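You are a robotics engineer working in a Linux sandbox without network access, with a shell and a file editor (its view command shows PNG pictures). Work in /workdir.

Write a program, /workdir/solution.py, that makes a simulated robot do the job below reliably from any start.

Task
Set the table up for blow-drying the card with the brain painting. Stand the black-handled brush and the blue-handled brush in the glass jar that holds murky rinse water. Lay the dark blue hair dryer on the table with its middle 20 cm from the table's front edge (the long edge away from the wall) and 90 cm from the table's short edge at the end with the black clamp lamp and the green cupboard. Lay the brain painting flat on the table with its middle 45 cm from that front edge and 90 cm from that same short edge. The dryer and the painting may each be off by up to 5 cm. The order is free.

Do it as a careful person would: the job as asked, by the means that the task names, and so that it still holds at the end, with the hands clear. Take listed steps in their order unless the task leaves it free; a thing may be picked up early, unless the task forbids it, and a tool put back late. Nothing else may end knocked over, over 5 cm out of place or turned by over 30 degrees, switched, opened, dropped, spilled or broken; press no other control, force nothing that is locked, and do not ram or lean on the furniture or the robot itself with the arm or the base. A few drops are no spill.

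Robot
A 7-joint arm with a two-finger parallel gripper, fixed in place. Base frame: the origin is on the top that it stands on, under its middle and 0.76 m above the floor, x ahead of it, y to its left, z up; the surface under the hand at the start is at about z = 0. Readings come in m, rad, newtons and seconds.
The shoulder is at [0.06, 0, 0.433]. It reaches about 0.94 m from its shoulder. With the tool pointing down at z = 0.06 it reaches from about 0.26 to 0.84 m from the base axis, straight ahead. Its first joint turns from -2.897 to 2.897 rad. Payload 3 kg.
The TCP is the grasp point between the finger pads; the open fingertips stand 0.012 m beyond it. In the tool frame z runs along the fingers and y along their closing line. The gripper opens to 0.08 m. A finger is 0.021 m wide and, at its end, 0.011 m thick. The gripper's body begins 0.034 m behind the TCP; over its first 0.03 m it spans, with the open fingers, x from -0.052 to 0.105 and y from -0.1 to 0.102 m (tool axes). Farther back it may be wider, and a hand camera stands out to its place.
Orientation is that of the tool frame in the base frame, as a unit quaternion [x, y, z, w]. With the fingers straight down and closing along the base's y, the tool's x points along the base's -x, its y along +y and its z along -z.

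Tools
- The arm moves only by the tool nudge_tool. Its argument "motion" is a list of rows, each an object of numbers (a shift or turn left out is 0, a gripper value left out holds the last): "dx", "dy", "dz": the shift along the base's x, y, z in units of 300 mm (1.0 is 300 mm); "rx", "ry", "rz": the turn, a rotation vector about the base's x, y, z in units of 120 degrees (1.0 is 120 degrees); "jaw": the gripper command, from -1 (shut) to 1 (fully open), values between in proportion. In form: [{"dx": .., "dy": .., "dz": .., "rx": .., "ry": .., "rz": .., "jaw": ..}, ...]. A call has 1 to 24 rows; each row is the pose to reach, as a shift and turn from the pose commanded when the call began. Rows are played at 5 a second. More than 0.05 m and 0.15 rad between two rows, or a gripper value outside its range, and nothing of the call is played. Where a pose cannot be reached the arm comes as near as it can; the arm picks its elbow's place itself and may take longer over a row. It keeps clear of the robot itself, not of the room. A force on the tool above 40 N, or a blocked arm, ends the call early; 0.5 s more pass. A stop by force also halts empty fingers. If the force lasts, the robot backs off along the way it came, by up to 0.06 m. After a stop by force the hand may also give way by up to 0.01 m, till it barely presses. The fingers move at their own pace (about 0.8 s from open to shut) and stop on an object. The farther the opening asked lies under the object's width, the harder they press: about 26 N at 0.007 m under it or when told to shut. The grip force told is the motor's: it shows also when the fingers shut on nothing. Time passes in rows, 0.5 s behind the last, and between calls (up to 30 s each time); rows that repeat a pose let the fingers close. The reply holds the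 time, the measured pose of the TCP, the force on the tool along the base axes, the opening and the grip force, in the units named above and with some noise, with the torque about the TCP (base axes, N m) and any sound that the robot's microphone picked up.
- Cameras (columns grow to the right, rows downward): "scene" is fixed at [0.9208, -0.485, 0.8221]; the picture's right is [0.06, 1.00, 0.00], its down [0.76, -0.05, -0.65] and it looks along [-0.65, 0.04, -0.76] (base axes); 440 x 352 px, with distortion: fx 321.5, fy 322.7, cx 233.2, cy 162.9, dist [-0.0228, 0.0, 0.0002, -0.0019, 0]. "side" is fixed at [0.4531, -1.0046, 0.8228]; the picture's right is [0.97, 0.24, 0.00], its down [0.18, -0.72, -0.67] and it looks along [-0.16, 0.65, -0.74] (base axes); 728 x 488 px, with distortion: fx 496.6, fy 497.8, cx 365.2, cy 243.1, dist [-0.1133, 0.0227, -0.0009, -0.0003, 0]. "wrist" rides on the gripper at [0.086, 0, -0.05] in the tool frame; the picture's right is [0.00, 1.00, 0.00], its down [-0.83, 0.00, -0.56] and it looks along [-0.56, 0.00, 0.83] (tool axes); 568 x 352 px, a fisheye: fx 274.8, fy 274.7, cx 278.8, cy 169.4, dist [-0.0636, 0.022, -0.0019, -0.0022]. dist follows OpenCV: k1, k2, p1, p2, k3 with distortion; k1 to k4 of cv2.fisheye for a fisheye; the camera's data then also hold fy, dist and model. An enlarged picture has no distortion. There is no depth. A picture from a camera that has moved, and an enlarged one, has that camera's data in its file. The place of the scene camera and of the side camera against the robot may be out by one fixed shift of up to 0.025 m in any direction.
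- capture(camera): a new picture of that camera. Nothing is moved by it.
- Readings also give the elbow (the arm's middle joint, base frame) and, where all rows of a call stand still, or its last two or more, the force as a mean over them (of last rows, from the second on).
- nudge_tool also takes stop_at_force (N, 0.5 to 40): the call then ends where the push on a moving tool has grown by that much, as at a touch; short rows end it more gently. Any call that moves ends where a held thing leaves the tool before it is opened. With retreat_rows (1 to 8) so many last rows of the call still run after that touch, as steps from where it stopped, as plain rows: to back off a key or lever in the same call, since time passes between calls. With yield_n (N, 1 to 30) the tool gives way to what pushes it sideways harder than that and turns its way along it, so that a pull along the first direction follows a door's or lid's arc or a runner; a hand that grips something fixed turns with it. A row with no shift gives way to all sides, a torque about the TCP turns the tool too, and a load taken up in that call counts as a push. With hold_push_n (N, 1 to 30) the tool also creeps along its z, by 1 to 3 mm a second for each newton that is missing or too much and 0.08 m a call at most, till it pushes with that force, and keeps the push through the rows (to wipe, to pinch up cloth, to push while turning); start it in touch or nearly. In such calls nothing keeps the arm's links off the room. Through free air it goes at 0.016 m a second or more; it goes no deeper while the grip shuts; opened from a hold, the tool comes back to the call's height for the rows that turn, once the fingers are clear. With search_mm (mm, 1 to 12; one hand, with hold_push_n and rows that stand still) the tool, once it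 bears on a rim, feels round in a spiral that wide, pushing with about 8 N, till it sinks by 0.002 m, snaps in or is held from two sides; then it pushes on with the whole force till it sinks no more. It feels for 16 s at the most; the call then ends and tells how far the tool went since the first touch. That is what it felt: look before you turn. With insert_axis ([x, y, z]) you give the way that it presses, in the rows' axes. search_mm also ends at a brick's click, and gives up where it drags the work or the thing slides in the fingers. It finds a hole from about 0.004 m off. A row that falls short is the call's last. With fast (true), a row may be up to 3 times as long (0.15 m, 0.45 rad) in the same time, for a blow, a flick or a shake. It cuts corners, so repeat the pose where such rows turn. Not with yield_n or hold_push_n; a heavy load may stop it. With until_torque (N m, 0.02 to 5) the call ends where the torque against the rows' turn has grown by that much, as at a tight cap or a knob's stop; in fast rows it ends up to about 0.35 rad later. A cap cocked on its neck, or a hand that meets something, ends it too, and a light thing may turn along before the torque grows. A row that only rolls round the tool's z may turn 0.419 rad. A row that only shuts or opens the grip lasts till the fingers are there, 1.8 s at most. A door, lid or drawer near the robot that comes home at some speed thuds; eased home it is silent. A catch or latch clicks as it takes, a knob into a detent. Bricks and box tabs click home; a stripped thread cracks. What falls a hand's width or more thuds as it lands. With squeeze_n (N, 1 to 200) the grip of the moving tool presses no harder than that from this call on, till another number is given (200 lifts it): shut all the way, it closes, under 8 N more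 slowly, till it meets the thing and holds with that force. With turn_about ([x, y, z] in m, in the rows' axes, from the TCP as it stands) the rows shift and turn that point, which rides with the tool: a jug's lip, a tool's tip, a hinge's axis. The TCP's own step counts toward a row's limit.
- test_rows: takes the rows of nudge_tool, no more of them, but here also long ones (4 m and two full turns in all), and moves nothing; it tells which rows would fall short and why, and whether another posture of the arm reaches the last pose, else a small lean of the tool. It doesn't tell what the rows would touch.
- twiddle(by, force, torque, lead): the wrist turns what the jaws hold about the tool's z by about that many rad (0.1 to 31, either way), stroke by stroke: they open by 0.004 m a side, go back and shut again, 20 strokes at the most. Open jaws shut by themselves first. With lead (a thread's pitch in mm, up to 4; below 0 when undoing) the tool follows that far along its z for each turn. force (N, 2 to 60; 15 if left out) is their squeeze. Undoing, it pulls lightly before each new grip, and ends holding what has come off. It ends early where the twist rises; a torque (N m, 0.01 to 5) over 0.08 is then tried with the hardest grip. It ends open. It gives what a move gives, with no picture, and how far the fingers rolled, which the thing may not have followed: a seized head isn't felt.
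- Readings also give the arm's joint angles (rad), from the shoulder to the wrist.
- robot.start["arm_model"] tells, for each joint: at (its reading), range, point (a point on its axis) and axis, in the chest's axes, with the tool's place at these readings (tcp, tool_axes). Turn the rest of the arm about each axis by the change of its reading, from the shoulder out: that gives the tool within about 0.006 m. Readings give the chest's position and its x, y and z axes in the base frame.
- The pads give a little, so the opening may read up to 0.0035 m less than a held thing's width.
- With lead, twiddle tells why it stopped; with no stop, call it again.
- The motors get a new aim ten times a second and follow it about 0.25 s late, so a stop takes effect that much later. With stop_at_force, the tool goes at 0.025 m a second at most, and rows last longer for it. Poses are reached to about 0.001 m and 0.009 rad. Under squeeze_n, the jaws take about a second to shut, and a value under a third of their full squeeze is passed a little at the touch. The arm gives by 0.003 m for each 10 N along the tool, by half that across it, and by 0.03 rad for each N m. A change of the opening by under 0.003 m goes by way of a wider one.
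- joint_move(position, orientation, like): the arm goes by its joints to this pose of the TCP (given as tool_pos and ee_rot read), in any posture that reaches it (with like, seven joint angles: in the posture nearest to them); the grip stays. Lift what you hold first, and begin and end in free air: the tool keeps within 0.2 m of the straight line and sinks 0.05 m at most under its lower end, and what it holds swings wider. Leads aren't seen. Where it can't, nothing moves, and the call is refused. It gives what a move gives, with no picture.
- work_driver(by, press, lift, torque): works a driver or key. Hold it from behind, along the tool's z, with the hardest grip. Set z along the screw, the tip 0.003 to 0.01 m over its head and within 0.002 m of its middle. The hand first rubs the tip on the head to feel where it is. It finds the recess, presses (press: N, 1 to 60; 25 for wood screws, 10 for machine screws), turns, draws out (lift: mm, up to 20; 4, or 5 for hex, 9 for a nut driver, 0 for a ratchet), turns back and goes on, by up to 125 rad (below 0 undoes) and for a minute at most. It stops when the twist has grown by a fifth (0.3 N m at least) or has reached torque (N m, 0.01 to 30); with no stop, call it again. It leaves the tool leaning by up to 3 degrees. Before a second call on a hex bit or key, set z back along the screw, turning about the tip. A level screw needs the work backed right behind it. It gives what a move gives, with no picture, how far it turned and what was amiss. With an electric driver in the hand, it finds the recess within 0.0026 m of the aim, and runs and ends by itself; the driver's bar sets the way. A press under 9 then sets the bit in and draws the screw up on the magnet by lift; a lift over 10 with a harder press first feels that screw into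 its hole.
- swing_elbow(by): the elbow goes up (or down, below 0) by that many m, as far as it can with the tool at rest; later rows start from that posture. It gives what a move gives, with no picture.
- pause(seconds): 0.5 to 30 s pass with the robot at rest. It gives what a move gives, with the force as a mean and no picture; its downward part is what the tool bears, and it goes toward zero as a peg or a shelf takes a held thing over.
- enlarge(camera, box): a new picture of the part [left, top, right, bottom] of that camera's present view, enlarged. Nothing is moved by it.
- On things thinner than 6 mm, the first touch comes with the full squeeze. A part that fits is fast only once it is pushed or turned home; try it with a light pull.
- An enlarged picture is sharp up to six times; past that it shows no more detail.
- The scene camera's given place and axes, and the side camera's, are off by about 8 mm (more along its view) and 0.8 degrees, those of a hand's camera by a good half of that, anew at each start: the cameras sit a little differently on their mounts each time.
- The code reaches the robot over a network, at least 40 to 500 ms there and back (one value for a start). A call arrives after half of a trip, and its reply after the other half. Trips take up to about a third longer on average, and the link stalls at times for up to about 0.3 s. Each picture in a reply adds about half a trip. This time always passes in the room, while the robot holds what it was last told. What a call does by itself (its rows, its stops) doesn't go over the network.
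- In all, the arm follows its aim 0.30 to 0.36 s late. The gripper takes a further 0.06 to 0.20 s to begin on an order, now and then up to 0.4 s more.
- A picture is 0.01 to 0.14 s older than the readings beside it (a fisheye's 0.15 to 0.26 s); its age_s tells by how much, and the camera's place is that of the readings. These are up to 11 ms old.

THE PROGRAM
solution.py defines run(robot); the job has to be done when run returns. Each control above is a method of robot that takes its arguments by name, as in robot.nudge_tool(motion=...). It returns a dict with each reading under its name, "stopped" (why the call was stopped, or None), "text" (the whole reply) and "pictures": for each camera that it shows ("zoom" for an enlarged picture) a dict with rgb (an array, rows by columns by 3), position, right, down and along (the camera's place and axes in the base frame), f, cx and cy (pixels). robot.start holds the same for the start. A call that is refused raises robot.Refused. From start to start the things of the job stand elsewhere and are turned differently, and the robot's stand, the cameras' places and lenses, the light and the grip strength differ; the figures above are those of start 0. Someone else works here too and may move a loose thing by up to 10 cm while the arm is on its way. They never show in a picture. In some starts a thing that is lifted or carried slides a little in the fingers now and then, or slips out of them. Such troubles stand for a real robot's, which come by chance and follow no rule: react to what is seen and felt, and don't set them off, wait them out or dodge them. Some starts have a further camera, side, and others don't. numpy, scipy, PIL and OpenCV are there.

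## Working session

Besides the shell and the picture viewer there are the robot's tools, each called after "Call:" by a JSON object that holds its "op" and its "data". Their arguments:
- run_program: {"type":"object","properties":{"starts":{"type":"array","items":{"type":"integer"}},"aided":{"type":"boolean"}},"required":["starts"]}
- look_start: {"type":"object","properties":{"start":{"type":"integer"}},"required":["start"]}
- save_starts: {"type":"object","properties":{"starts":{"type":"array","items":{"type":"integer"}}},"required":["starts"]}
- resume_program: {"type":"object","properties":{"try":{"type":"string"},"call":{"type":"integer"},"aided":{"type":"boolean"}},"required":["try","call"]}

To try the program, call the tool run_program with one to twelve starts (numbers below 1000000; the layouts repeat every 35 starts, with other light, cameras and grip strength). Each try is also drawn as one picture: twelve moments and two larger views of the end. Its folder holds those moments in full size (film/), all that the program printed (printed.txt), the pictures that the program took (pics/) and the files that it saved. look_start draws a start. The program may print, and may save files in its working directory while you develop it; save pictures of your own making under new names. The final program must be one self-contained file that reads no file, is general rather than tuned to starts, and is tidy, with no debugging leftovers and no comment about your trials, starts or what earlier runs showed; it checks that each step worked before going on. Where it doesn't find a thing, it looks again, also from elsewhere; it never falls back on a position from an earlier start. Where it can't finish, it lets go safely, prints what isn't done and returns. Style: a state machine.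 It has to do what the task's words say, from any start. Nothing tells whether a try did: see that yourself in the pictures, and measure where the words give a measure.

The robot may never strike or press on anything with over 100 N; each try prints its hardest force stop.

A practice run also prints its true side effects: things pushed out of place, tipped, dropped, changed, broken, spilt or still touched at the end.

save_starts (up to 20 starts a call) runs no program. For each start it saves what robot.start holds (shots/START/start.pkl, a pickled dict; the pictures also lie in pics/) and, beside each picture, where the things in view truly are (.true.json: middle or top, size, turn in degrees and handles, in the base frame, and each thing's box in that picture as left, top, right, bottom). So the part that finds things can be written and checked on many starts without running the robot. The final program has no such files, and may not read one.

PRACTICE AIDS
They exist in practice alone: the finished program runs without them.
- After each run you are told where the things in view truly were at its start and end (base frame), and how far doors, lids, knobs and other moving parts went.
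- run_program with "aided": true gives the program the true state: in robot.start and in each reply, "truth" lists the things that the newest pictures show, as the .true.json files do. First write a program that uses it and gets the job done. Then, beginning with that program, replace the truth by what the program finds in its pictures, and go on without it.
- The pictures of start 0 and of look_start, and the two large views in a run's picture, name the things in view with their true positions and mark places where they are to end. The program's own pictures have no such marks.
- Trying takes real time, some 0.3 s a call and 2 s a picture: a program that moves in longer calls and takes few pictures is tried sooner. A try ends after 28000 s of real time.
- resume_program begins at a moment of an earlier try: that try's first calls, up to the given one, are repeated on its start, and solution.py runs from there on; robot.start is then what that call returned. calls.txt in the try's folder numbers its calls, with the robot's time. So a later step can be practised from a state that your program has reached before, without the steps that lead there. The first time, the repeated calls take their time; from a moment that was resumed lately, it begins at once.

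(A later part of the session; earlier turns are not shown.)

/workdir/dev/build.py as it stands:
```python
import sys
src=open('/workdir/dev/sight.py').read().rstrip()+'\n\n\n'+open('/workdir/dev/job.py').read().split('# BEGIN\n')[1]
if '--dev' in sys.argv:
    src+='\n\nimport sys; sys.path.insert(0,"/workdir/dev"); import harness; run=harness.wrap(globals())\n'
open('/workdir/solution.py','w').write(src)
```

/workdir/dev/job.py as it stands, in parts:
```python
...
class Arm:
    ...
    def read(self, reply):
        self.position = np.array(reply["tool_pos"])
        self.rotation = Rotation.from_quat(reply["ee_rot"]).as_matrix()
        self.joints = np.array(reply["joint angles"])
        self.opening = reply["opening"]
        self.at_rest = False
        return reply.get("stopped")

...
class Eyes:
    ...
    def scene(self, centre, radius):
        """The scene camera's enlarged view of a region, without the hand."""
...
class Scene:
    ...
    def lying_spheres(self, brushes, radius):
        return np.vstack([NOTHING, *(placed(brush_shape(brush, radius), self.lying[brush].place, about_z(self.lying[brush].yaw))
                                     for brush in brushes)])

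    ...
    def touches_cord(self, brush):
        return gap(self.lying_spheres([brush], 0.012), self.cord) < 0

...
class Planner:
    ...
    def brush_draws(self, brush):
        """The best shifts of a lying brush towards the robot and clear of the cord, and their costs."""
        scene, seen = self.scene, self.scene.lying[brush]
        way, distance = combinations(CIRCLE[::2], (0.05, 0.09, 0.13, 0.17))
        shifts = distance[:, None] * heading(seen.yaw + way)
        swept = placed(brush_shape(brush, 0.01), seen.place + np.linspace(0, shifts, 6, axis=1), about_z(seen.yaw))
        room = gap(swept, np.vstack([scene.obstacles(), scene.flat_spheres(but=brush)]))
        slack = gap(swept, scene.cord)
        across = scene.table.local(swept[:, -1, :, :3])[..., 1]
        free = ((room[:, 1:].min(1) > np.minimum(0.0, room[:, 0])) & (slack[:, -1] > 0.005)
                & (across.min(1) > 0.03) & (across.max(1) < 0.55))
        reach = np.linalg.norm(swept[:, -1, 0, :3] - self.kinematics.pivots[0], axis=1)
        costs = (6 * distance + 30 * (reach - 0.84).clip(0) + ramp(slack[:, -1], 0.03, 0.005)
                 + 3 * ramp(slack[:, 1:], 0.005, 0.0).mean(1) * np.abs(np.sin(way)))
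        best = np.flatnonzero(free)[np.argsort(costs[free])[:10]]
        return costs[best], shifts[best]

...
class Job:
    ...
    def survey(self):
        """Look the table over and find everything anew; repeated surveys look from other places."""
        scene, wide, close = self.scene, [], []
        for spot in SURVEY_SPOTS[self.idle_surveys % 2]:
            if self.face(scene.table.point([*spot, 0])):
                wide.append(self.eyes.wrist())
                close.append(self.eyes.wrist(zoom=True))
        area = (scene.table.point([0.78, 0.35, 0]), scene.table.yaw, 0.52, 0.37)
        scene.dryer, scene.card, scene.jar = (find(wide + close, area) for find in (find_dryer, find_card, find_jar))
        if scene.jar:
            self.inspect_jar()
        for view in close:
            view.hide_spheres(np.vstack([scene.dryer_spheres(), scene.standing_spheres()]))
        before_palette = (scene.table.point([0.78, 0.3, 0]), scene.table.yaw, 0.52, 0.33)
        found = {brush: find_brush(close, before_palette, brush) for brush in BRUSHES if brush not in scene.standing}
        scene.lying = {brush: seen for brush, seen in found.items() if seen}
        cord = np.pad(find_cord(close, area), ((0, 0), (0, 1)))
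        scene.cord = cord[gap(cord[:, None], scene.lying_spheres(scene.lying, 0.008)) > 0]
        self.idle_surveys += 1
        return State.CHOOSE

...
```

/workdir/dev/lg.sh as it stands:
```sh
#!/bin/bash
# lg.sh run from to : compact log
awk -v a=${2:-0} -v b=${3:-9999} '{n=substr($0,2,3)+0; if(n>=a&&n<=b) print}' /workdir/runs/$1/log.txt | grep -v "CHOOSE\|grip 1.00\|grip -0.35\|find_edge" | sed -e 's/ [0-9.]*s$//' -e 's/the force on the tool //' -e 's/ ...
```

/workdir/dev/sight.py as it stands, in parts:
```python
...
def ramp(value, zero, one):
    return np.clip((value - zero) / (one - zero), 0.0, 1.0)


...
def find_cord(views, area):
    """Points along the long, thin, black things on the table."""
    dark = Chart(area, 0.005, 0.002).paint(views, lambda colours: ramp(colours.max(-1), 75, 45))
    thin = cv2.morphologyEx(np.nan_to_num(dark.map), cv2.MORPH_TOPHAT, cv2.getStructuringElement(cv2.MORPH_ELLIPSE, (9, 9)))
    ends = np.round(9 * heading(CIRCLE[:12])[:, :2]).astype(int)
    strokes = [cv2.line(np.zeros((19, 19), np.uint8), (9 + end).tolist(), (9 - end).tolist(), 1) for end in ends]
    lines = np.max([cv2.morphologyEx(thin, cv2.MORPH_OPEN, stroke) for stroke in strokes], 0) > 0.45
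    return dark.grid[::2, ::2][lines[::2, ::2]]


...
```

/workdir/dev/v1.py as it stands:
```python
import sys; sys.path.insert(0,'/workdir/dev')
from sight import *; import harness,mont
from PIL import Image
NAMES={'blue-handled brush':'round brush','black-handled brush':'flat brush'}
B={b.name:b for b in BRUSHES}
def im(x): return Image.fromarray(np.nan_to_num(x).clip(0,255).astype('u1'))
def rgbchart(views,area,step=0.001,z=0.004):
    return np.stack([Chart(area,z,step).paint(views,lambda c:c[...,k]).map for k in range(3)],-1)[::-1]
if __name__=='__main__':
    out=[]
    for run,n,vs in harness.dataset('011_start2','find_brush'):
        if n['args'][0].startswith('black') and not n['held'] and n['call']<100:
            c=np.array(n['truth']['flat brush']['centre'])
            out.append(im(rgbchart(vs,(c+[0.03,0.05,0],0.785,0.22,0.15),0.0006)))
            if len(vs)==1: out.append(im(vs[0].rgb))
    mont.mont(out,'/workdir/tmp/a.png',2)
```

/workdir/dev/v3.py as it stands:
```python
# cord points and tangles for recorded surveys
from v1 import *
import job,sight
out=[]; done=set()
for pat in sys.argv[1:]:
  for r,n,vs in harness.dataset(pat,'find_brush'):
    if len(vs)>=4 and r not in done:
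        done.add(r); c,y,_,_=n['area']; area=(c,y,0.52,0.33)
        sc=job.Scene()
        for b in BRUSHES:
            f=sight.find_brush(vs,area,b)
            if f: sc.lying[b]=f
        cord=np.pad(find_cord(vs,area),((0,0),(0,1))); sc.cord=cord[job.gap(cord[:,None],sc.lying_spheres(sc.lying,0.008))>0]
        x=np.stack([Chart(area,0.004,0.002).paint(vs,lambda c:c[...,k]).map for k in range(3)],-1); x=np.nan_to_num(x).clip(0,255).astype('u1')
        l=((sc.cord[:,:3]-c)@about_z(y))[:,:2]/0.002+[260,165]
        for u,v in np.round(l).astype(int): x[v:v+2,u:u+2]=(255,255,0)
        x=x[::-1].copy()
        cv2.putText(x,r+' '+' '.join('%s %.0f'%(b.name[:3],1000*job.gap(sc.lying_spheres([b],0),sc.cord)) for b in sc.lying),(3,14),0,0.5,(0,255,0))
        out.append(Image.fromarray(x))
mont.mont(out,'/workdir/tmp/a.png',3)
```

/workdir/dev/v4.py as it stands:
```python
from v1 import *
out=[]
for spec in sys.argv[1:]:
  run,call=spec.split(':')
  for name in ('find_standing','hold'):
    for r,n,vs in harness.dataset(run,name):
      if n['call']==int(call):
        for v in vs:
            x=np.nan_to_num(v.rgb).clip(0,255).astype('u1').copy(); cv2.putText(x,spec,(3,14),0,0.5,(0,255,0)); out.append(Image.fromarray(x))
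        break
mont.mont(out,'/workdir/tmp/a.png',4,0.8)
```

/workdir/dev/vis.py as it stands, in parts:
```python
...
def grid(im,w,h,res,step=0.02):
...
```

View /workdir/tmp/a.png

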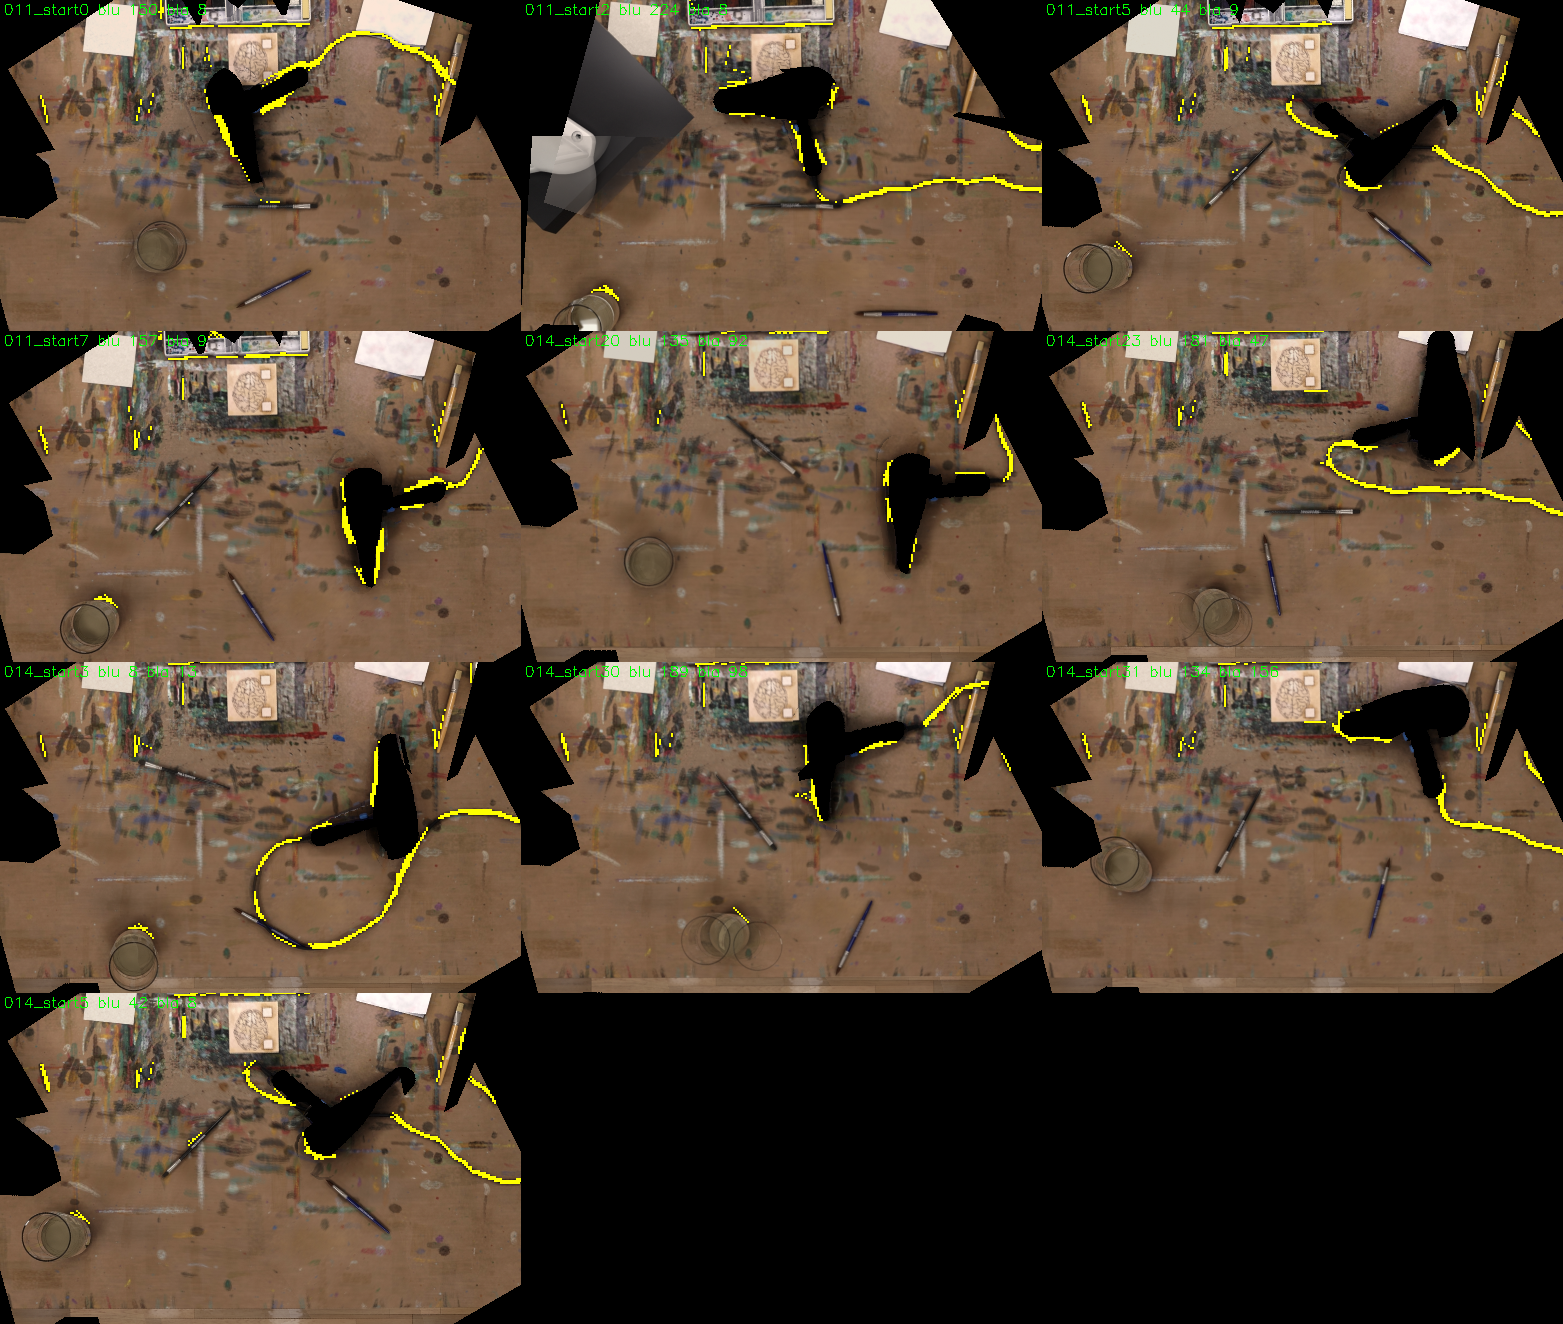

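```bash
cd /workdir; python3 - <<'EOF'
def sub(src,a,b,n=1):
    assert src.count(a)==n,(a,src.count(a)); return src.replace(a,b)
s=open('dev/sight.py').read()
s=sub(s,'''    return dark.grid[::2, ::2][lines[::2, ::2]]
''','''    _, labels, boxes, _ = cv2.connectedComponentsWithStats(cv2.dilate(lines.astype(np.uint8), np.ones((3, 3))))
    lines &= np.hypot(boxes[:, 2], boxes[:, 3])[labels] * dark.step > 0.075
    return dark.grid[::2, ::2][lines[::2, ::2]]
''')
open('dev/sight.py','w').write(s)
j=open('dev/job.py').read()
j=sub(j,'scene.lying_spheres(scene.lying, 0.008)) > 0]','scene.lying_spheres(scene.lying, 0.012)) > 0]')
j=sub(j,'self.lying_spheres([brush], 0.012), self.cord) < 0','self.lying_spheres([brush], 0.016), self.cord) < 0')
j=sub(j,'(slack[:, -1] > 0.005)','(slack[:, -1] > 0.01)')
j=sub(j,'ramp(slack[:, -1], 0.03, 0.005)','ramp(slack[:, -1], 0.03, 0.01)')
open('dev/job.py','w').write(j)
EOF
sed -i 's/sc.lying,0.008/sc.lying,0.012/' dev/v3.py; sed -i "s/out.append(Image.fromarray(x))/out.append(Image.fromarray(x)); print(r,' '.join('%s %.0f'%(b.name[:3],1000*job.gap(sc.lying_spheres([b],0),sc.cord)) for b in sc.lying))/" dev/v3.py; cd dev; python3 v3.py '011*' '014*'; cd ..; python3 dev/build.py --dev
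```

```text
011_start0 blu 216 bla 51
011_start2 blu 224 bla 13
011_start5 blu 44 bla 12
011_start7 blu 232 bla 217
014_start20 blu 381 bla 164
014_start23 blu 181 bla 47
014_start3 blu 12 bla 144
014_start30 blu 189 bla 98
014_start31 blu 134 bla 185
014_start5 blu 42 bla 14
```

Call:
{"op": "run_program", "data": {"starts": [38,55,65,37], "aided": true}}

```text
start 38: the program ran to its end; ended at 723 s after 419 calls; force stops 0; side effects: none; picture: runs/015_start38/film.png
truly, at the start (base frame, m): flat brush middle [0.343, -0.337, 0.004], turned 119.0 degrees; rinse water jar middle [0.027, -0.511, 0.053], turned -161.0 degrees; round brush middle [0.248, -0.673, 0.004], turned 106.0 degrees; hair dryer middle [0.553, -0.605, 0.046], turned -130.0 degrees; work table front strip top [0.265, -0.654, 0.0], turned -45.0 degrees; brain painting middle [0.553, -0.32, 0.001]; paint-stained table middle top [0.439, -0.368, 0.0], turned -45.0 degrees; black lamp head middle [0.442, -0.039, 0.422], turned to -0.0 degrees (shut -25.0, open 40.0); white lamp head middle [0.846, -0.311, 0.442], turned to -0.0 degrees (shut -25.0, open 40.0); bottle cap middle [0.728, -0.014, 0.099], turned -30.0 degrees; bottle cap middle [0.675, 0.039, 0.099], turned -30.0 degrees; sap green paint pan middle [0.552, -0.161, 0.008], turned -43.0 degrees; violet paint pan middle [0.534, -0.144, 0.008], turned -43.0 degrees; burnt sienna paint pan middle [0.57, -0.178, 0.008], turned -43.0 degrees; indigo paint pan middle [0.516, -0.128, 0.008], turned -43.0 degrees; crimson paint pan middle [0.576, -0.135, 0.008], turned -43.0 degrees
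truly, at the end (base frame, m): flat brush middle [0.039, -0.5, 0.086], turned -135.0 degrees; rinse water jar middle [0.027, -0.511, 0.053], turned -161.0 degrees; round brush middle [0.035, -0.491, 0.084], turned -149.0 degrees; hair dryer middle [0.376, -0.675, 0.046], turned -7.0 degrees; work table front strip top [0.265, -0.654, 0.0], turned -45.0 degrees; brain painting middle [0.565, -0.498, 0.001]; paint-stained table middle top [0.439, -0.368, 0.0], turned -45.0 degrees
truly, parts that move: black lamp head turns from -25 (shut) to 40 (open) degrees: -0 at the start, -0 to -0 on the way, -0 at the end; white lamp head turns from -25 (shut) to 40 (open) degrees: -0 at the start, -0 to -0 on the way, -0 at the end; dryer heat switch slides from 0 (shut) to 16 (open) mm: 16 at the start, 16 to 16 on the way, 16 at the end; dryer speed switch slides from 0 (shut) to 16 (open) mm: -0 at the start, -0 to -0 on the way, -0 at the end; cool shot button slides from 0 (shut) to 4 (open) mm: -0 at the start, -0 to -0 on the way, -0 at the end; dryer filter lid turns from 0 (shut) to 110 (open) degrees: -0 at the start, -0 to -0 on the way, -0 at the end
GRASP_DRYER: a motion ended early (stopped in row 7: the held thing left the tool; the commanded pose is now the measured one)
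Done.

start 55: the program ran to its end; ended at 407 s after 251 calls; force stops 0; side effects: none; picture: runs/015_start55/film.png
truly, at the start (base frame, m): flat brush middle [0.423, -0.42, 0.004], turned -84.0 degrees; rinse water jar middle [0.098, -0.428, 0.053], turned -110.0 degrees; round brush middle [0.326, -0.712, 0.004], turned -122.0 degrees; hair dryer middle [0.569, -0.768, 0.046], turned 43.0 degrees; work table front strip top [0.265, -0.654, 0.0], turned -45.0 degrees; brain painting middle [0.553, -0.32, 0.001]; paint-stained table middle top [0.439, -0.368, 0.0], turned -45.0 degrees; black lamp head middle [0.442, -0.039, 0.422], turned to -0.0 degrees (shut -25.0, open 40.0); violet paint pan middle [0.534, -0.144, 0.008], turned -43.0 degrees; sap green paint pan middle [0.552, -0.161, 0.008], turned -43.0 degrees; indigo paint pan middle [0.516, -0.128, 0.008], turned -43.0 degrees; burnt sienna paint pan middle [0.57, -0.178, 0.008], turned -43.0 degrees; speckled paint box middle [0.561, -0.165, 0.009], turned -43.0 degrees; lamp black paint pan middle [0.588, -0.195, 0.008], turned -43.0 degrees; blank card middle [0.392, -0.074, 0.0]
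truly, at the end (base frame, m): flat brush middle [0.113, -0.421, 0.096], turned -153.0 degrees; rinse water jar middle [0.098, -0.428, 0.053], turned -110.0 degrees; round brush middle [0.117, -0.418, 0.085], turned -149.0 degrees; hair dryer middle [0.396, -0.684, 0.046], turned 36.0 degrees; work table front strip top [0.265, -0.654, 0.0], turned -45.0 degrees; brain painting middle [0.569, -0.493, 0.001]; paint-stained table middle top [0.439, -0.368, 0.0], turned -45.0 degrees
truly, parts that move: black lamp head turns from -25 (shut) to 40 (open) degrees: -0 at the start, -0 to -0 on the way, -0 at the end; dryer filter lid turns from 0 (shut) to 110 (open) degrees: -0 at the start, -0 to -0 on the way, -0 at the end; cool shot button slides from 0 (shut) to 4 (open) mm: -0 at the start, -0 to -0 on the way, -0 at the end; dryer speed switch slides from 0 (shut) to 16 (open) mm: -0 at the start, -0 to -0 on the way, -0 at the end; dryer heat switch slides from 0 (shut) to 16 (open) mm: 16 at the start, 16 to 16 on the way, 16 at the end; white lamp head turns from -25 (shut) to 40 (open) degrees: -0 at the start, -0 to -0 on the way, -0 at the end
Done.

start 65: the program ran to its end; ended at 560 s after 345 calls; force stops 0; side effects: none; picture: runs/015_start65/film.png
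truly, at the start (base frame, m): flat brush middle [0.349, -0.446, 0.004], turned -96.0 degrees; rinse water jar middle [0.154, -0.592, 0.053], turned -98.0 degrees; round brush middle [0.323, -0.776, 0.004], turned -161.0 degrees; hair dryer middle [0.572, -0.546, 0.046], turned 47.0 degrees; work table front strip top [0.265, -0.654, 0.0], turned -45.0 degrees; brain painting middle [0.553, -0.32, 0.001]; paint-stained table middle top [0.439, -0.368, 0.0], turned -45.0 degrees; black lamp head middle [0.442, -0.039, 0.422], turned to -0.0 degrees (shut -25.0, open 40.0)
truly, at the end (base frame, m): flat brush middle [0.139, -0.585, 0.086], turned -17.0 degrees; rinse water jar middle [0.154, -0.592, 0.053], turned -98.0 degrees; round brush middle [0.135, -0.594, 0.082], turned -30.0 degrees; hair dryer middle [0.394, -0.68, 0.046], turned 35.0 degrees; work table front strip top [0.265, -0.654, 0.0], turned -45.0 degrees; brain painting middle [0.567, -0.499, 0.001]; paint-stained table middle top [0.439, -0.368, 0.0], turned -45.0 degrees; cool shot button middle [0.412, -0.651, 0.031], slid to -0.0 (shut 0.0, open 0.004); dryer filter lid middle [0.446, -0.557, 0.047], turned to -0.0 degrees (shut 0.0, open 110.0); dryer speed switch middle [0.446, -0.659, 0.045], slid to -0.0 (shut 0.0, open 0.016); dryer heat switch middle [0.46, -0.673, 0.041], slid to 0.016 (shut 0.0, open 0.016)
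truly, parts that move: black lamp head turns from -25 (shut) to 40 (open) degrees: -0 at the start, -0 to -0 on the way, -0 at the end; dryer filter lid turns from 0 (shut) to 110 (open) degrees: -0 at the start, -0 to -0 on the way, -0 at the end; cool shot button slides from 0 (shut) to 4 (open) mm: -0 at the start, -0 to -0 on the way, -0 at the end; dryer speed switch slides from 0 (shut) to 16 (open) mm: -0 at the start, -0 to -0 on the way, -0 at the end; dryer heat switch slides from 0 (shut) to 16 (open) mm: 16 at the start, 16 to 16 on the way, 16 at the end; white lamp head turns from -25 (shut) to 40 (open) degrees: -0 at the start, -0 to -0 on the way, -0 at the end
GRASP_BRUSH: the fingers have not closed on the blue-handled brush
Done.

start 37: the program ran to its end; ended at 502 s after 289 calls; force stops 1, the hardest at 40 N; side effects: none; picture: runs/015_start37/film.png
truly, at the start (base frame, m): flat brush middle [0.41, 0.226, 0.004], turned 45.0 degrees; rinse water jar middle [0.285, -0.196, 0.053], turned 21.0 degrees; round brush middle [0.709, 0.219, 0.004], turned -135.0 degrees; hair dryer middle [0.281, 0.302, 0.046], turned 48.0 degrees; work table front strip top [0.513, 0.124, 0.0], turned 45.0 degrees; brain painting middle [0.179, 0.412, 0.001]; paint-stained table middle top [0.226, 0.297, 0.0], turned 45.0 degrees; dryer heat switch middle [0.345, 0.324, 0.041], slid to 0.016 (shut 0.0, open 0.016); dryer speed switch middle [0.327, 0.334, 0.045], slid to -0.0 (shut 0.0, open 0.016)
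truly, at the end (base frame, m): flat brush middle [0.269, -0.186, 0.089], turned -61.0 degrees; rinse water jar middle [0.285, -0.196, 0.053], turned 21.0 degrees; round brush middle [0.28, -0.187, 0.076], turned -55.0 degrees; hair dryer middle [0.538, 0.25, 0.046], turned 112.0 degrees; work table front strip top [0.513, 0.124, 0.0], turned 45.0 degrees; brain painting middle [0.354, 0.42, 0.001]; paint-stained table middle top [0.226, 0.297, 0.0], turned 45.0 degrees
truly, parts that move: dryer heat switch slides from 0 (shut) to 16 (open) mm: 16 at the start, 16 to 16 on the way, 16 at the end; dryer speed switch slides from 0 (shut) to 16 (open) mm: -0 at the start, -0 to -0 on the way, -0 at the end; dryer filter lid turns from 0 (shut) to 110 (open) degrees: -0 at the start, -0 to -0 on the way, -0 at the end; cool shot button slides from 0 (shut) to 4 (open) mm: -0 at the start, -0 to -0 on the way, -0 at the end; white lamp head turns from -25 (shut) to 40 (open) degrees: -0 at the start, -0 to -0 on the way, -0 at the end; black lamp head turns from -25 (shut) to 40 (open) degrees: -0 at the start, -0 to -0 on the way, -0 at the end
FETCH_BRUSH: a motion ended early (stopped in row 2: the force on the tool passed its limit at 40 N (the readings are from after the stop); the commanded pose is now the measured one)
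Done.
```

```bash
cd /workdir; dev/lg.sh 015_start38 20; echo; dev/lg.sh 015_start37 20 200; python3 dev/calls.py 2>&1 | tail -1; cat dev/calls.py
```

```text
[ 26 37] table err [ 2. -0.] yaw -0.07
[ 26 37] SURVEY 
[ 55 74] dryer 10 0.62 err [-7 -7 1]
[ 55 74] card 10 0.83 err [-1 -1]
[ 55 74] jar 10 0.80 err [-1 -1]
[ 69 97] jar 3 0.74 err [ 1 -1]
[ 69 97] standing blue- 3 0.00 NONE 
[ 69 97] standing black 3 0.00 NONE 
[ 69 97] brush blue- 5 0.54 err [-1 -3 0]
[ 69 97] brush black 5 0.70 err [ 2 -3 -1]
[ 69 97] GRASP_BRUSH black [0. 0.175 0. 0.045]
[ 73 115] brush black 1 0.60 err [ 1 -3 -1]
[ 77 128] stop: row 7: changed by as much as [0.369, -0.3859, 0.0139] [-0.5, -0.6, 0.3]
[ 78 130] grip -1.00 -> 0.0050
[ 79 132] STAND_BRUSH black 
[ 85 143] jar 1 0.62 err [ 3 -1]
[ 85 143] held 1.00 swing 0 true-believed [-3. 0. 1.] open 0.0049
[ 88 150] jar 1 0.62 err [ 2 -1]
[104 174] jar 3 0.69 err [1 0]
[104 174] standing blue- 3 0.00 NONE 
[104 174] standing black 3 0.98 err [6 3 7]
[104 174] FETCH_BRUSH blue [ 0. 0. 0. 0. -0.015]
[108 185] brush blue- 1 0.57 err [-1 1 0]
[110 189] grip -0.55 -> 0.0177
[112 198] stop: row 9: changed by as much as [0.2472, -0.6718, 0.012] [0.1, -0.6, -0.3]
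[113 199] grip -0.70 -> 0.0120
[114 200] stop: row 3: changed by as much as [0.2472, -0.6719, 0.012] [0.0, -0.4, 0.6]
[115 202] stop: row 3: the held thing left the tool; the commanded [0.2476, -0.6721, 0.0128] [0.2, -0.9, 0.8]
[115 202] grip -0.82 -> 0.0110
[116 203] stop: row 3: changed by as much as [0.2476, -0.6723, 0.0128] [0.8, 0.0, 0.3]
[117 205] grip -0.93 -> 0.0069
[119 211] grip -0.70 -> 0.0123
[147 246] dryer 10 0.65 err [-5 -8 0]
[147 246] card 10 0.82 err [ 0 -1]
[147 246] jar 10 0.74 err [1 1]
[161 272] jar 3 0.66 err [ 1 -1]
[161 272] standing blue- 3 0.00 NONE 
[161 272] standing black 3 0.98 err [3 2 4]
[161 272] brush blue- 5 0.89 err [ 1 -2 1]
[161 272] FETCH_BRUSH blue [3. 1. 0. 0. 0.03]
[165 286] brush blue- 1 0.90 err [ 2 -6 0]
[167 290] grip -0.55 -> 0.0183
[169 299] stop: row 8: changed by as much as [0.1706, -0.5747, 0.012] [0.2, -0.3, -0.3]
[170 300] grip -0.70 -> 0.0123
[171 302] stop: row 3: changed by as much as [0.1706, -0.5746, 0.012] [-0.2, -0.2, -0.6]
[172 303] grip -0.82 -> 0.0075
[173 305] stop: row 3: changed by as much as [0.1706, -0.5746, 0.012] [-0.9, -0.7, -0.1]
[174 306] grip -0.93 -> 0.0069
[177 316] grip -0.70 -> 0.0118
[209 357] dryer 10 0.66 err [-5 -8 0]
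[209 357] card 10 0.83 err [ 0 -1]
[209 357] jar 10 0.72 err [ 1 -1]
[223 380] jar 3 0.65 err [ 1 -1]
[223 380] standing blue- 3 0.00 NONE 
[223 380] standing black 3 0.98 err [4 2 4]
[223 380] brush blue- 5 0.93 err [ 1 -3 0]
[223 380] GRASP_BRUSH blue [1. 0.175 0. 0.045]
[227 393] brush blue- 1 0.99 err [ 0 -3 0]
[231 407] stop: row 9: changed by as much as [0.2328, -0.4888, 0.0136] [-0.4, -0.5, 1.1]
[232 408] grip -1.00 -> 0.0057
[233 411] STAND_BRUSH blue 
[239 420] jar 1 0.46 err [ 2 -1]
[239 420] held 1.00 swing 0 true-believed [3. 0. 2.] open 0.0056
[242 428] jar 1 0.41 err [ 2 -1]
[258 452] jar 3 0.53 err [1 0]
[258 452] standing blue- 3 0.77 err [13 -1 4]
[258 452] standing black 3 0.41 err [ 8 13 10]
[258 452] GRASP_DRYER [ 2 33]
[262 460] dryer 1 0.56 err [-1 -2 0]
[265 471] grip -1.00 -> 0.0674
[266 474] stop: row 7: the held thing left the tool; the commanded [0.5727, -0.615, 0.0932] [-0.4, 0.5, 0.5]
[266 474] PRINT GRASP_DRYER: a motion ended early (stopped in row 7: the held thing left the tool; the commanded pose is now the measured one)
[266 474] RECOVER 
[270 482] SURVEY 
[298 515] dryer 10 0.68 err [-6 -7 0]
[298 515] card 10 0.82 err [ 0 -1]
[298 515] jar 10 0.72 err [ 1 -2]
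[312 538] jar 3 0.53 err [ 1 -1]
[312 538] standing blue- 3 0.72 err [ 9 -2 5]
[312 538] standing black 3 0.54 err [ 3 14 8]
[312 538] GRASP_DRYER [ 0 30]
[318 552] dryer 1 0.54 err [121 -76 0]
[321 563] grip -1.00 -> 0.0684
[322 565] LAY_DRYER 
[326 579] stop: row 7: changed by as much as [0.35, -0.6118, 0.0439] [0.8, -0.4, -0.4]
[328 583] SURVEY 
[354 612] dryer 10 0.62 err [6 0 0]
[354 612] card 10 0.83 err [ 0 -1]
[354 612] jar 10 0.69 err [ 1 -1]
[367 634] jar 3 0.56 err [1 0]
[367 634] standing blue- 3 0.82 err [13 -1 4]
[367 634] standing black 3 0.53 err [10 12 11]
[367 634] SLIDE_CARD [0.785 0. ]
[371 643] card 1 0.86 err [2 3]
[379 665] card 1 0.88 err [2 2]
[379 665] SURVEY 
[407 701] dryer 10 0.62 err [ 6 -1 -1]
[407 701] card 10 0.89 err [-1 -1]
[407 701] jar 10 0.67 err [ 1 -1]
[419 723] jar 3 0.56 err [ 0 -1]
[419 723] standing blue- 3 0.81 err [13 -2 4]
[419 723] standing black 3 0.46 err [10 10 10]
[419 723] PRINT Done.
[419 723] END real

[ 24 34] table err [-0. 1.] yaw -0.04
[ 24 34] SURVEY 
[ 45 57] dryer 10 0.58 err [5 5 1]
[ 45 57] card 10 0.78 err [-3 3]
[ 45 57] jar 10 0.84 err [2 1]
[ 58 81] jar 3 0.59 err [2 0]
[ 58 81] standing blue- 3 0.00 NONE 
[ 58 81] standing black 3 0.00 NONE 
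[ 58 81] brush blue- 5 0.89 err [3 3 2]
[ 58 81] brush black 5 0.64 err [ 1 -1 -1]
[ 58 81] GRASP_BRUSH blue [1. 0.175 0. 0.045]
[ 63 102] brush blue- 1 1.00 err [2 2 0]
[ 67 114] stop: row 8: changed by as much as [0.7397, 0.2506, 0.0137] [-0.2, 0.3, 1.5]
[ 68 116] grip -1.00 -> 0.0068
[ 69 119] STAND_BRUSH blue 
[ 75 129] jar 1 0.71 err [0 3]
[ 75 129] held 0.00 None true-believed [-70. -0. -11.] open 0.0068
[ 78 137] jar 1 0.56 err [0 3]
[ 95 162] jar 3 0.65 err [2 1]
[ 95 162] standing blue- 3 1.00 err [ 4 -2 7]
[ 95 162] standing black 3 0.00 NONE 
[ 95 162] FETCH_BRUSH black [ 4. 0. -0.175 0. 0. ]
[ 99 174] brush black 1 0.61 err [ 2 3 -1]
[101 179] grip -0.55 -> 0.0180
[103 187] stop: row 8: changed by as much as [0.4378, 0.2526, 0.0141] [-0.9, -1.3, 1.9]
[104 189] grip -0.70 -> 0.0117
[105 190] stop: row 3: changed by as much as [0.4379, 0.2526, 0.0138] [-0.1, 1.2, 0.8]
[106 193] grip -0.82 -> 0.0076
[107 194] stop: row 3: changed by as much as [0.438, 0.2527, 0.0138] [-0.7, 0.5, 0.7]
[108 195] grip -0.93 -> 0.0065
[109 196] stop: row 2: passed its limit at 40 [0.4395, 0.2534, 0.0136] [-0.7, -1.4, 3.0]
[109 196] PRINT FETCH_BRUSH: a motion ended early (stopped in row 2: passed its limit at 40 N (the readings are from after the stop); the commanded pose is now the measur
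[109 196] RECOVER 
[113 205] SURVEY 
[134 227] dryer 10 0.56 err [4 5 1]
[134 227] card 10 0.75 err [-2 2]
[134 227] jar 10 0.73 err [1 2]
[149 255] jar 3 0.68 err [1 0]
[149 255] standing blue- 3 1.00 err [ 6 -3 2]
[149 255] standing black 3 0.00 NONE 
[149 255] brush black 5 0.69 err [ 0 -1 0]
[149 255] GRASP_BRUSH black [1. 0. 0. 0.045]
[152 267] brush black 1 0.77 err [-2 -3 -1]
[156 280] stop: row 8: changed by as much as [0.3731, 0.1902, 0.0119] [0.1, 0.3, -0.2]
[157 281] grip -1.00 -> 0.0052
[158 284] STAND_BRUSH black 
[164 292] jar 1 0.55 err [1 3]
[164 292] held 1.00 swing 0 true-believed [ 3. -0. -1.] open 0.0052
[167 300] jar 1 0.50 err [1 3]
[184 326] jar 3 0.63 err [1 0]
[184 326] standing blue- 3 0.74 err [-11 9 11]
[184 326] standing black 3 0.70 err [-3 12 10]
[184 326] GRASP_DRYER [12 33]
[189 337] dryer 1 0.51 err [-8 -7 -1]
[192 348] grip -1.00 -> 0.0636
[193 350] LAY_DRYER 
[197 361] stop: row 7: changed by as much as [0.482, 0.1954, 0.0484] [0.9, 0.2, -1.6]
[199 365] SURVEY 
IndexError: list index out of range
import sys,pickle,numpy as np
d=pickle.load(open(sys.argv[1]+'/rec.pkl','rb')); prev=0
for i,c in enumerate(d['calls'],1):
    r=c.get('rep',{}); 
    if int(sys.argv[2])<=i<=int(sys.argv[3]):
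        kw={k:(len(v) if k=='motion' else v) for k,v in c['kw'].items() if k not in('position','orientation','like')}
        print(i,c['name'][:7],kw,'dt %.1f'%(r.get('clock',prev)-prev),r.get('tool_pos',''),r.get('force',''),r.get('opening',''),(r.get('stopped') or c.get('refused') or '')[:60], r.get('joint angles','') if len(sys.argv)>4 else '')
    prev=r.get('clock',prev)
```

```bash
cd /workdir; dev/lg.sh 015_start65 60 260 | grep -v "card\|dryer 10\|jar 10\|jar 3"; grep -n "passed its limit" runs/014_start23/log.txt; python3 -c "
import numpy as np
for p,c,y in (((0.4395,0.2534),(0.513,0.124),45),):
    y=np.radians(y); d=np.subtract(p,c); print(0.8+d@[np.cos(y),np.sin(y)],0.125+d@[-np.sin(y),np.cos(y)])
"; cd dev; python3 v4.py 015_start38:258 015_start38:419
```

```text
[ 66 86] standing blue- 3 0.00 NONE 
[ 66 86] standing black 3 0.00 NONE 
[ 66 86] brush blue- 5 0.85 err [ 0 -1 0]
[ 66 86] brush black 5 0.64 err [-2 1 -1]
[ 66 86] GRASP_BRUSH black [1. 0.175 0. 0.045]
[ 69 101] brush black 1 0.66 err [-3 0 -1]
[ 73 114] stop: row 8: changed by as much as [0.3524, -0.3931, 0.0136] [-0.1, -0.4, 0.9]
[ 74 115] grip -1.00 -> 0.0051
[ 75 118] STAND_BRUSH black 
[ 83 130] jar 1 0.74 err [-1 -2]
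[ 83 130] held 0.97 swing 0 true-believed [ 0. -0. 1.] open 0.0051
[ 86 137] jar 1 0.62 err [-1 -1]
[102 161] standing blue- 3 0.00 NONE 
[102 161] standing black 3 0.95 err [-4 2 4]
[102 161] FETCH_BRUSH blue [0. 1. 0. 0.314 0. ]
[106 171] brush blue- 1 0.98 err [ 3 2 -1]
[108 175] grip -0.55 -> 0.0180
[110 183] stop: row 8: changed by as much as [0.31, -0.7751, 0.0179] [-0.5, 0.3, 1.8]
[111 185] grip -0.70 -> 0.0123
[112 186] stop: row 3: changed by as much as [0.31, -0.7751, 0.0168] [0.2, -0.7, 0.1]
[113 187] grip -0.82 -> 0.0065
[114 189] stop: row 4: changed by as much as [0.3105, -0.776, 0.016] [0.8, 0.4, 1.5]
[116 197] grip -0.70 -> 0.0117
[155 248] standing blue- 3 0.00 NONE 
[155 248] standing black 3 0.99 err [-5 1 4]
[155 248] brush blue- 5 0.79 err [-1 0 0]
[155 248] GRASP_BRUSH blue [1. 0.175 0. 0.045]
[158 259] brush blue- 1 0.80 err [2 1 0]
[162 271] stop: row 8: changed by as much as [0.3899, -0.642, 0.0136] [-0.3, -0.4, 0.4]
[163 273] grip -1.00 -> 0.0000
[163 273] PRINT GRASP_BRUSH: the fingers have not closed on the blue
[163 273] RECOVER 
[167 282] SURVEY 
[203 326] standing blue- 3 0.00 NONE 
[203 326] standing black 3 0.98 err [-6 1 5]
[203 326] brush blue- 5 0.85 err [0 0 0]
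[203 326] GRASP_BRUSH blue [1. 0.175 0. 0.045]
[207 338] brush blue- 1 0.81 err [0 1 0]
[211 350] stop: row 8: changed by as much as [0.2922, -0.6606, 0.0137] [-0.6, 0.3, 0.9]
[212 352] grip -1.00 -> 0.0056
[213 354] STAND_BRUSH blue 
[219 364] jar 1 0.63 err [-2 -2]
[219 364] held 0.95 swing -3 true-believed [0. 1. 0.] open 0.0056
[222 371] jar 1 0.46 err [-2 -2]
[240 396] standing blue- 3 0.84 err [-4 5 5]
[240 396] standing black 3 0.72 err [-6 -3 4]
[240 396] GRASP_DRYER [ 5 36]
[244 406] dryer 1 0.50 err [-12 -13 -2]
[247 418] grip -1.00 -> 0.0618
[248 420] LAY_DRYER 
[252 429] stop: row 7: changed by as much as [0.3245, -0.6403, 0.0446] [0.6, -0.4, -0.7]
[254 433] SURVEY 
39:[107   180]    stop: row 8: the force on the tool passed its limit at 40 [0.2497, -0.6122, 0.0138] [-0.1, -0.2, -0.2]
40:[107   180] PRINT FETCH_BRUSH: a motion ended early (stopped in row 8: the force on the tool passed its limit at 40 N (the readings are from after the stop); the commanded pose is now the measured one)
0.8395272690683281 0.2684719659027505
```

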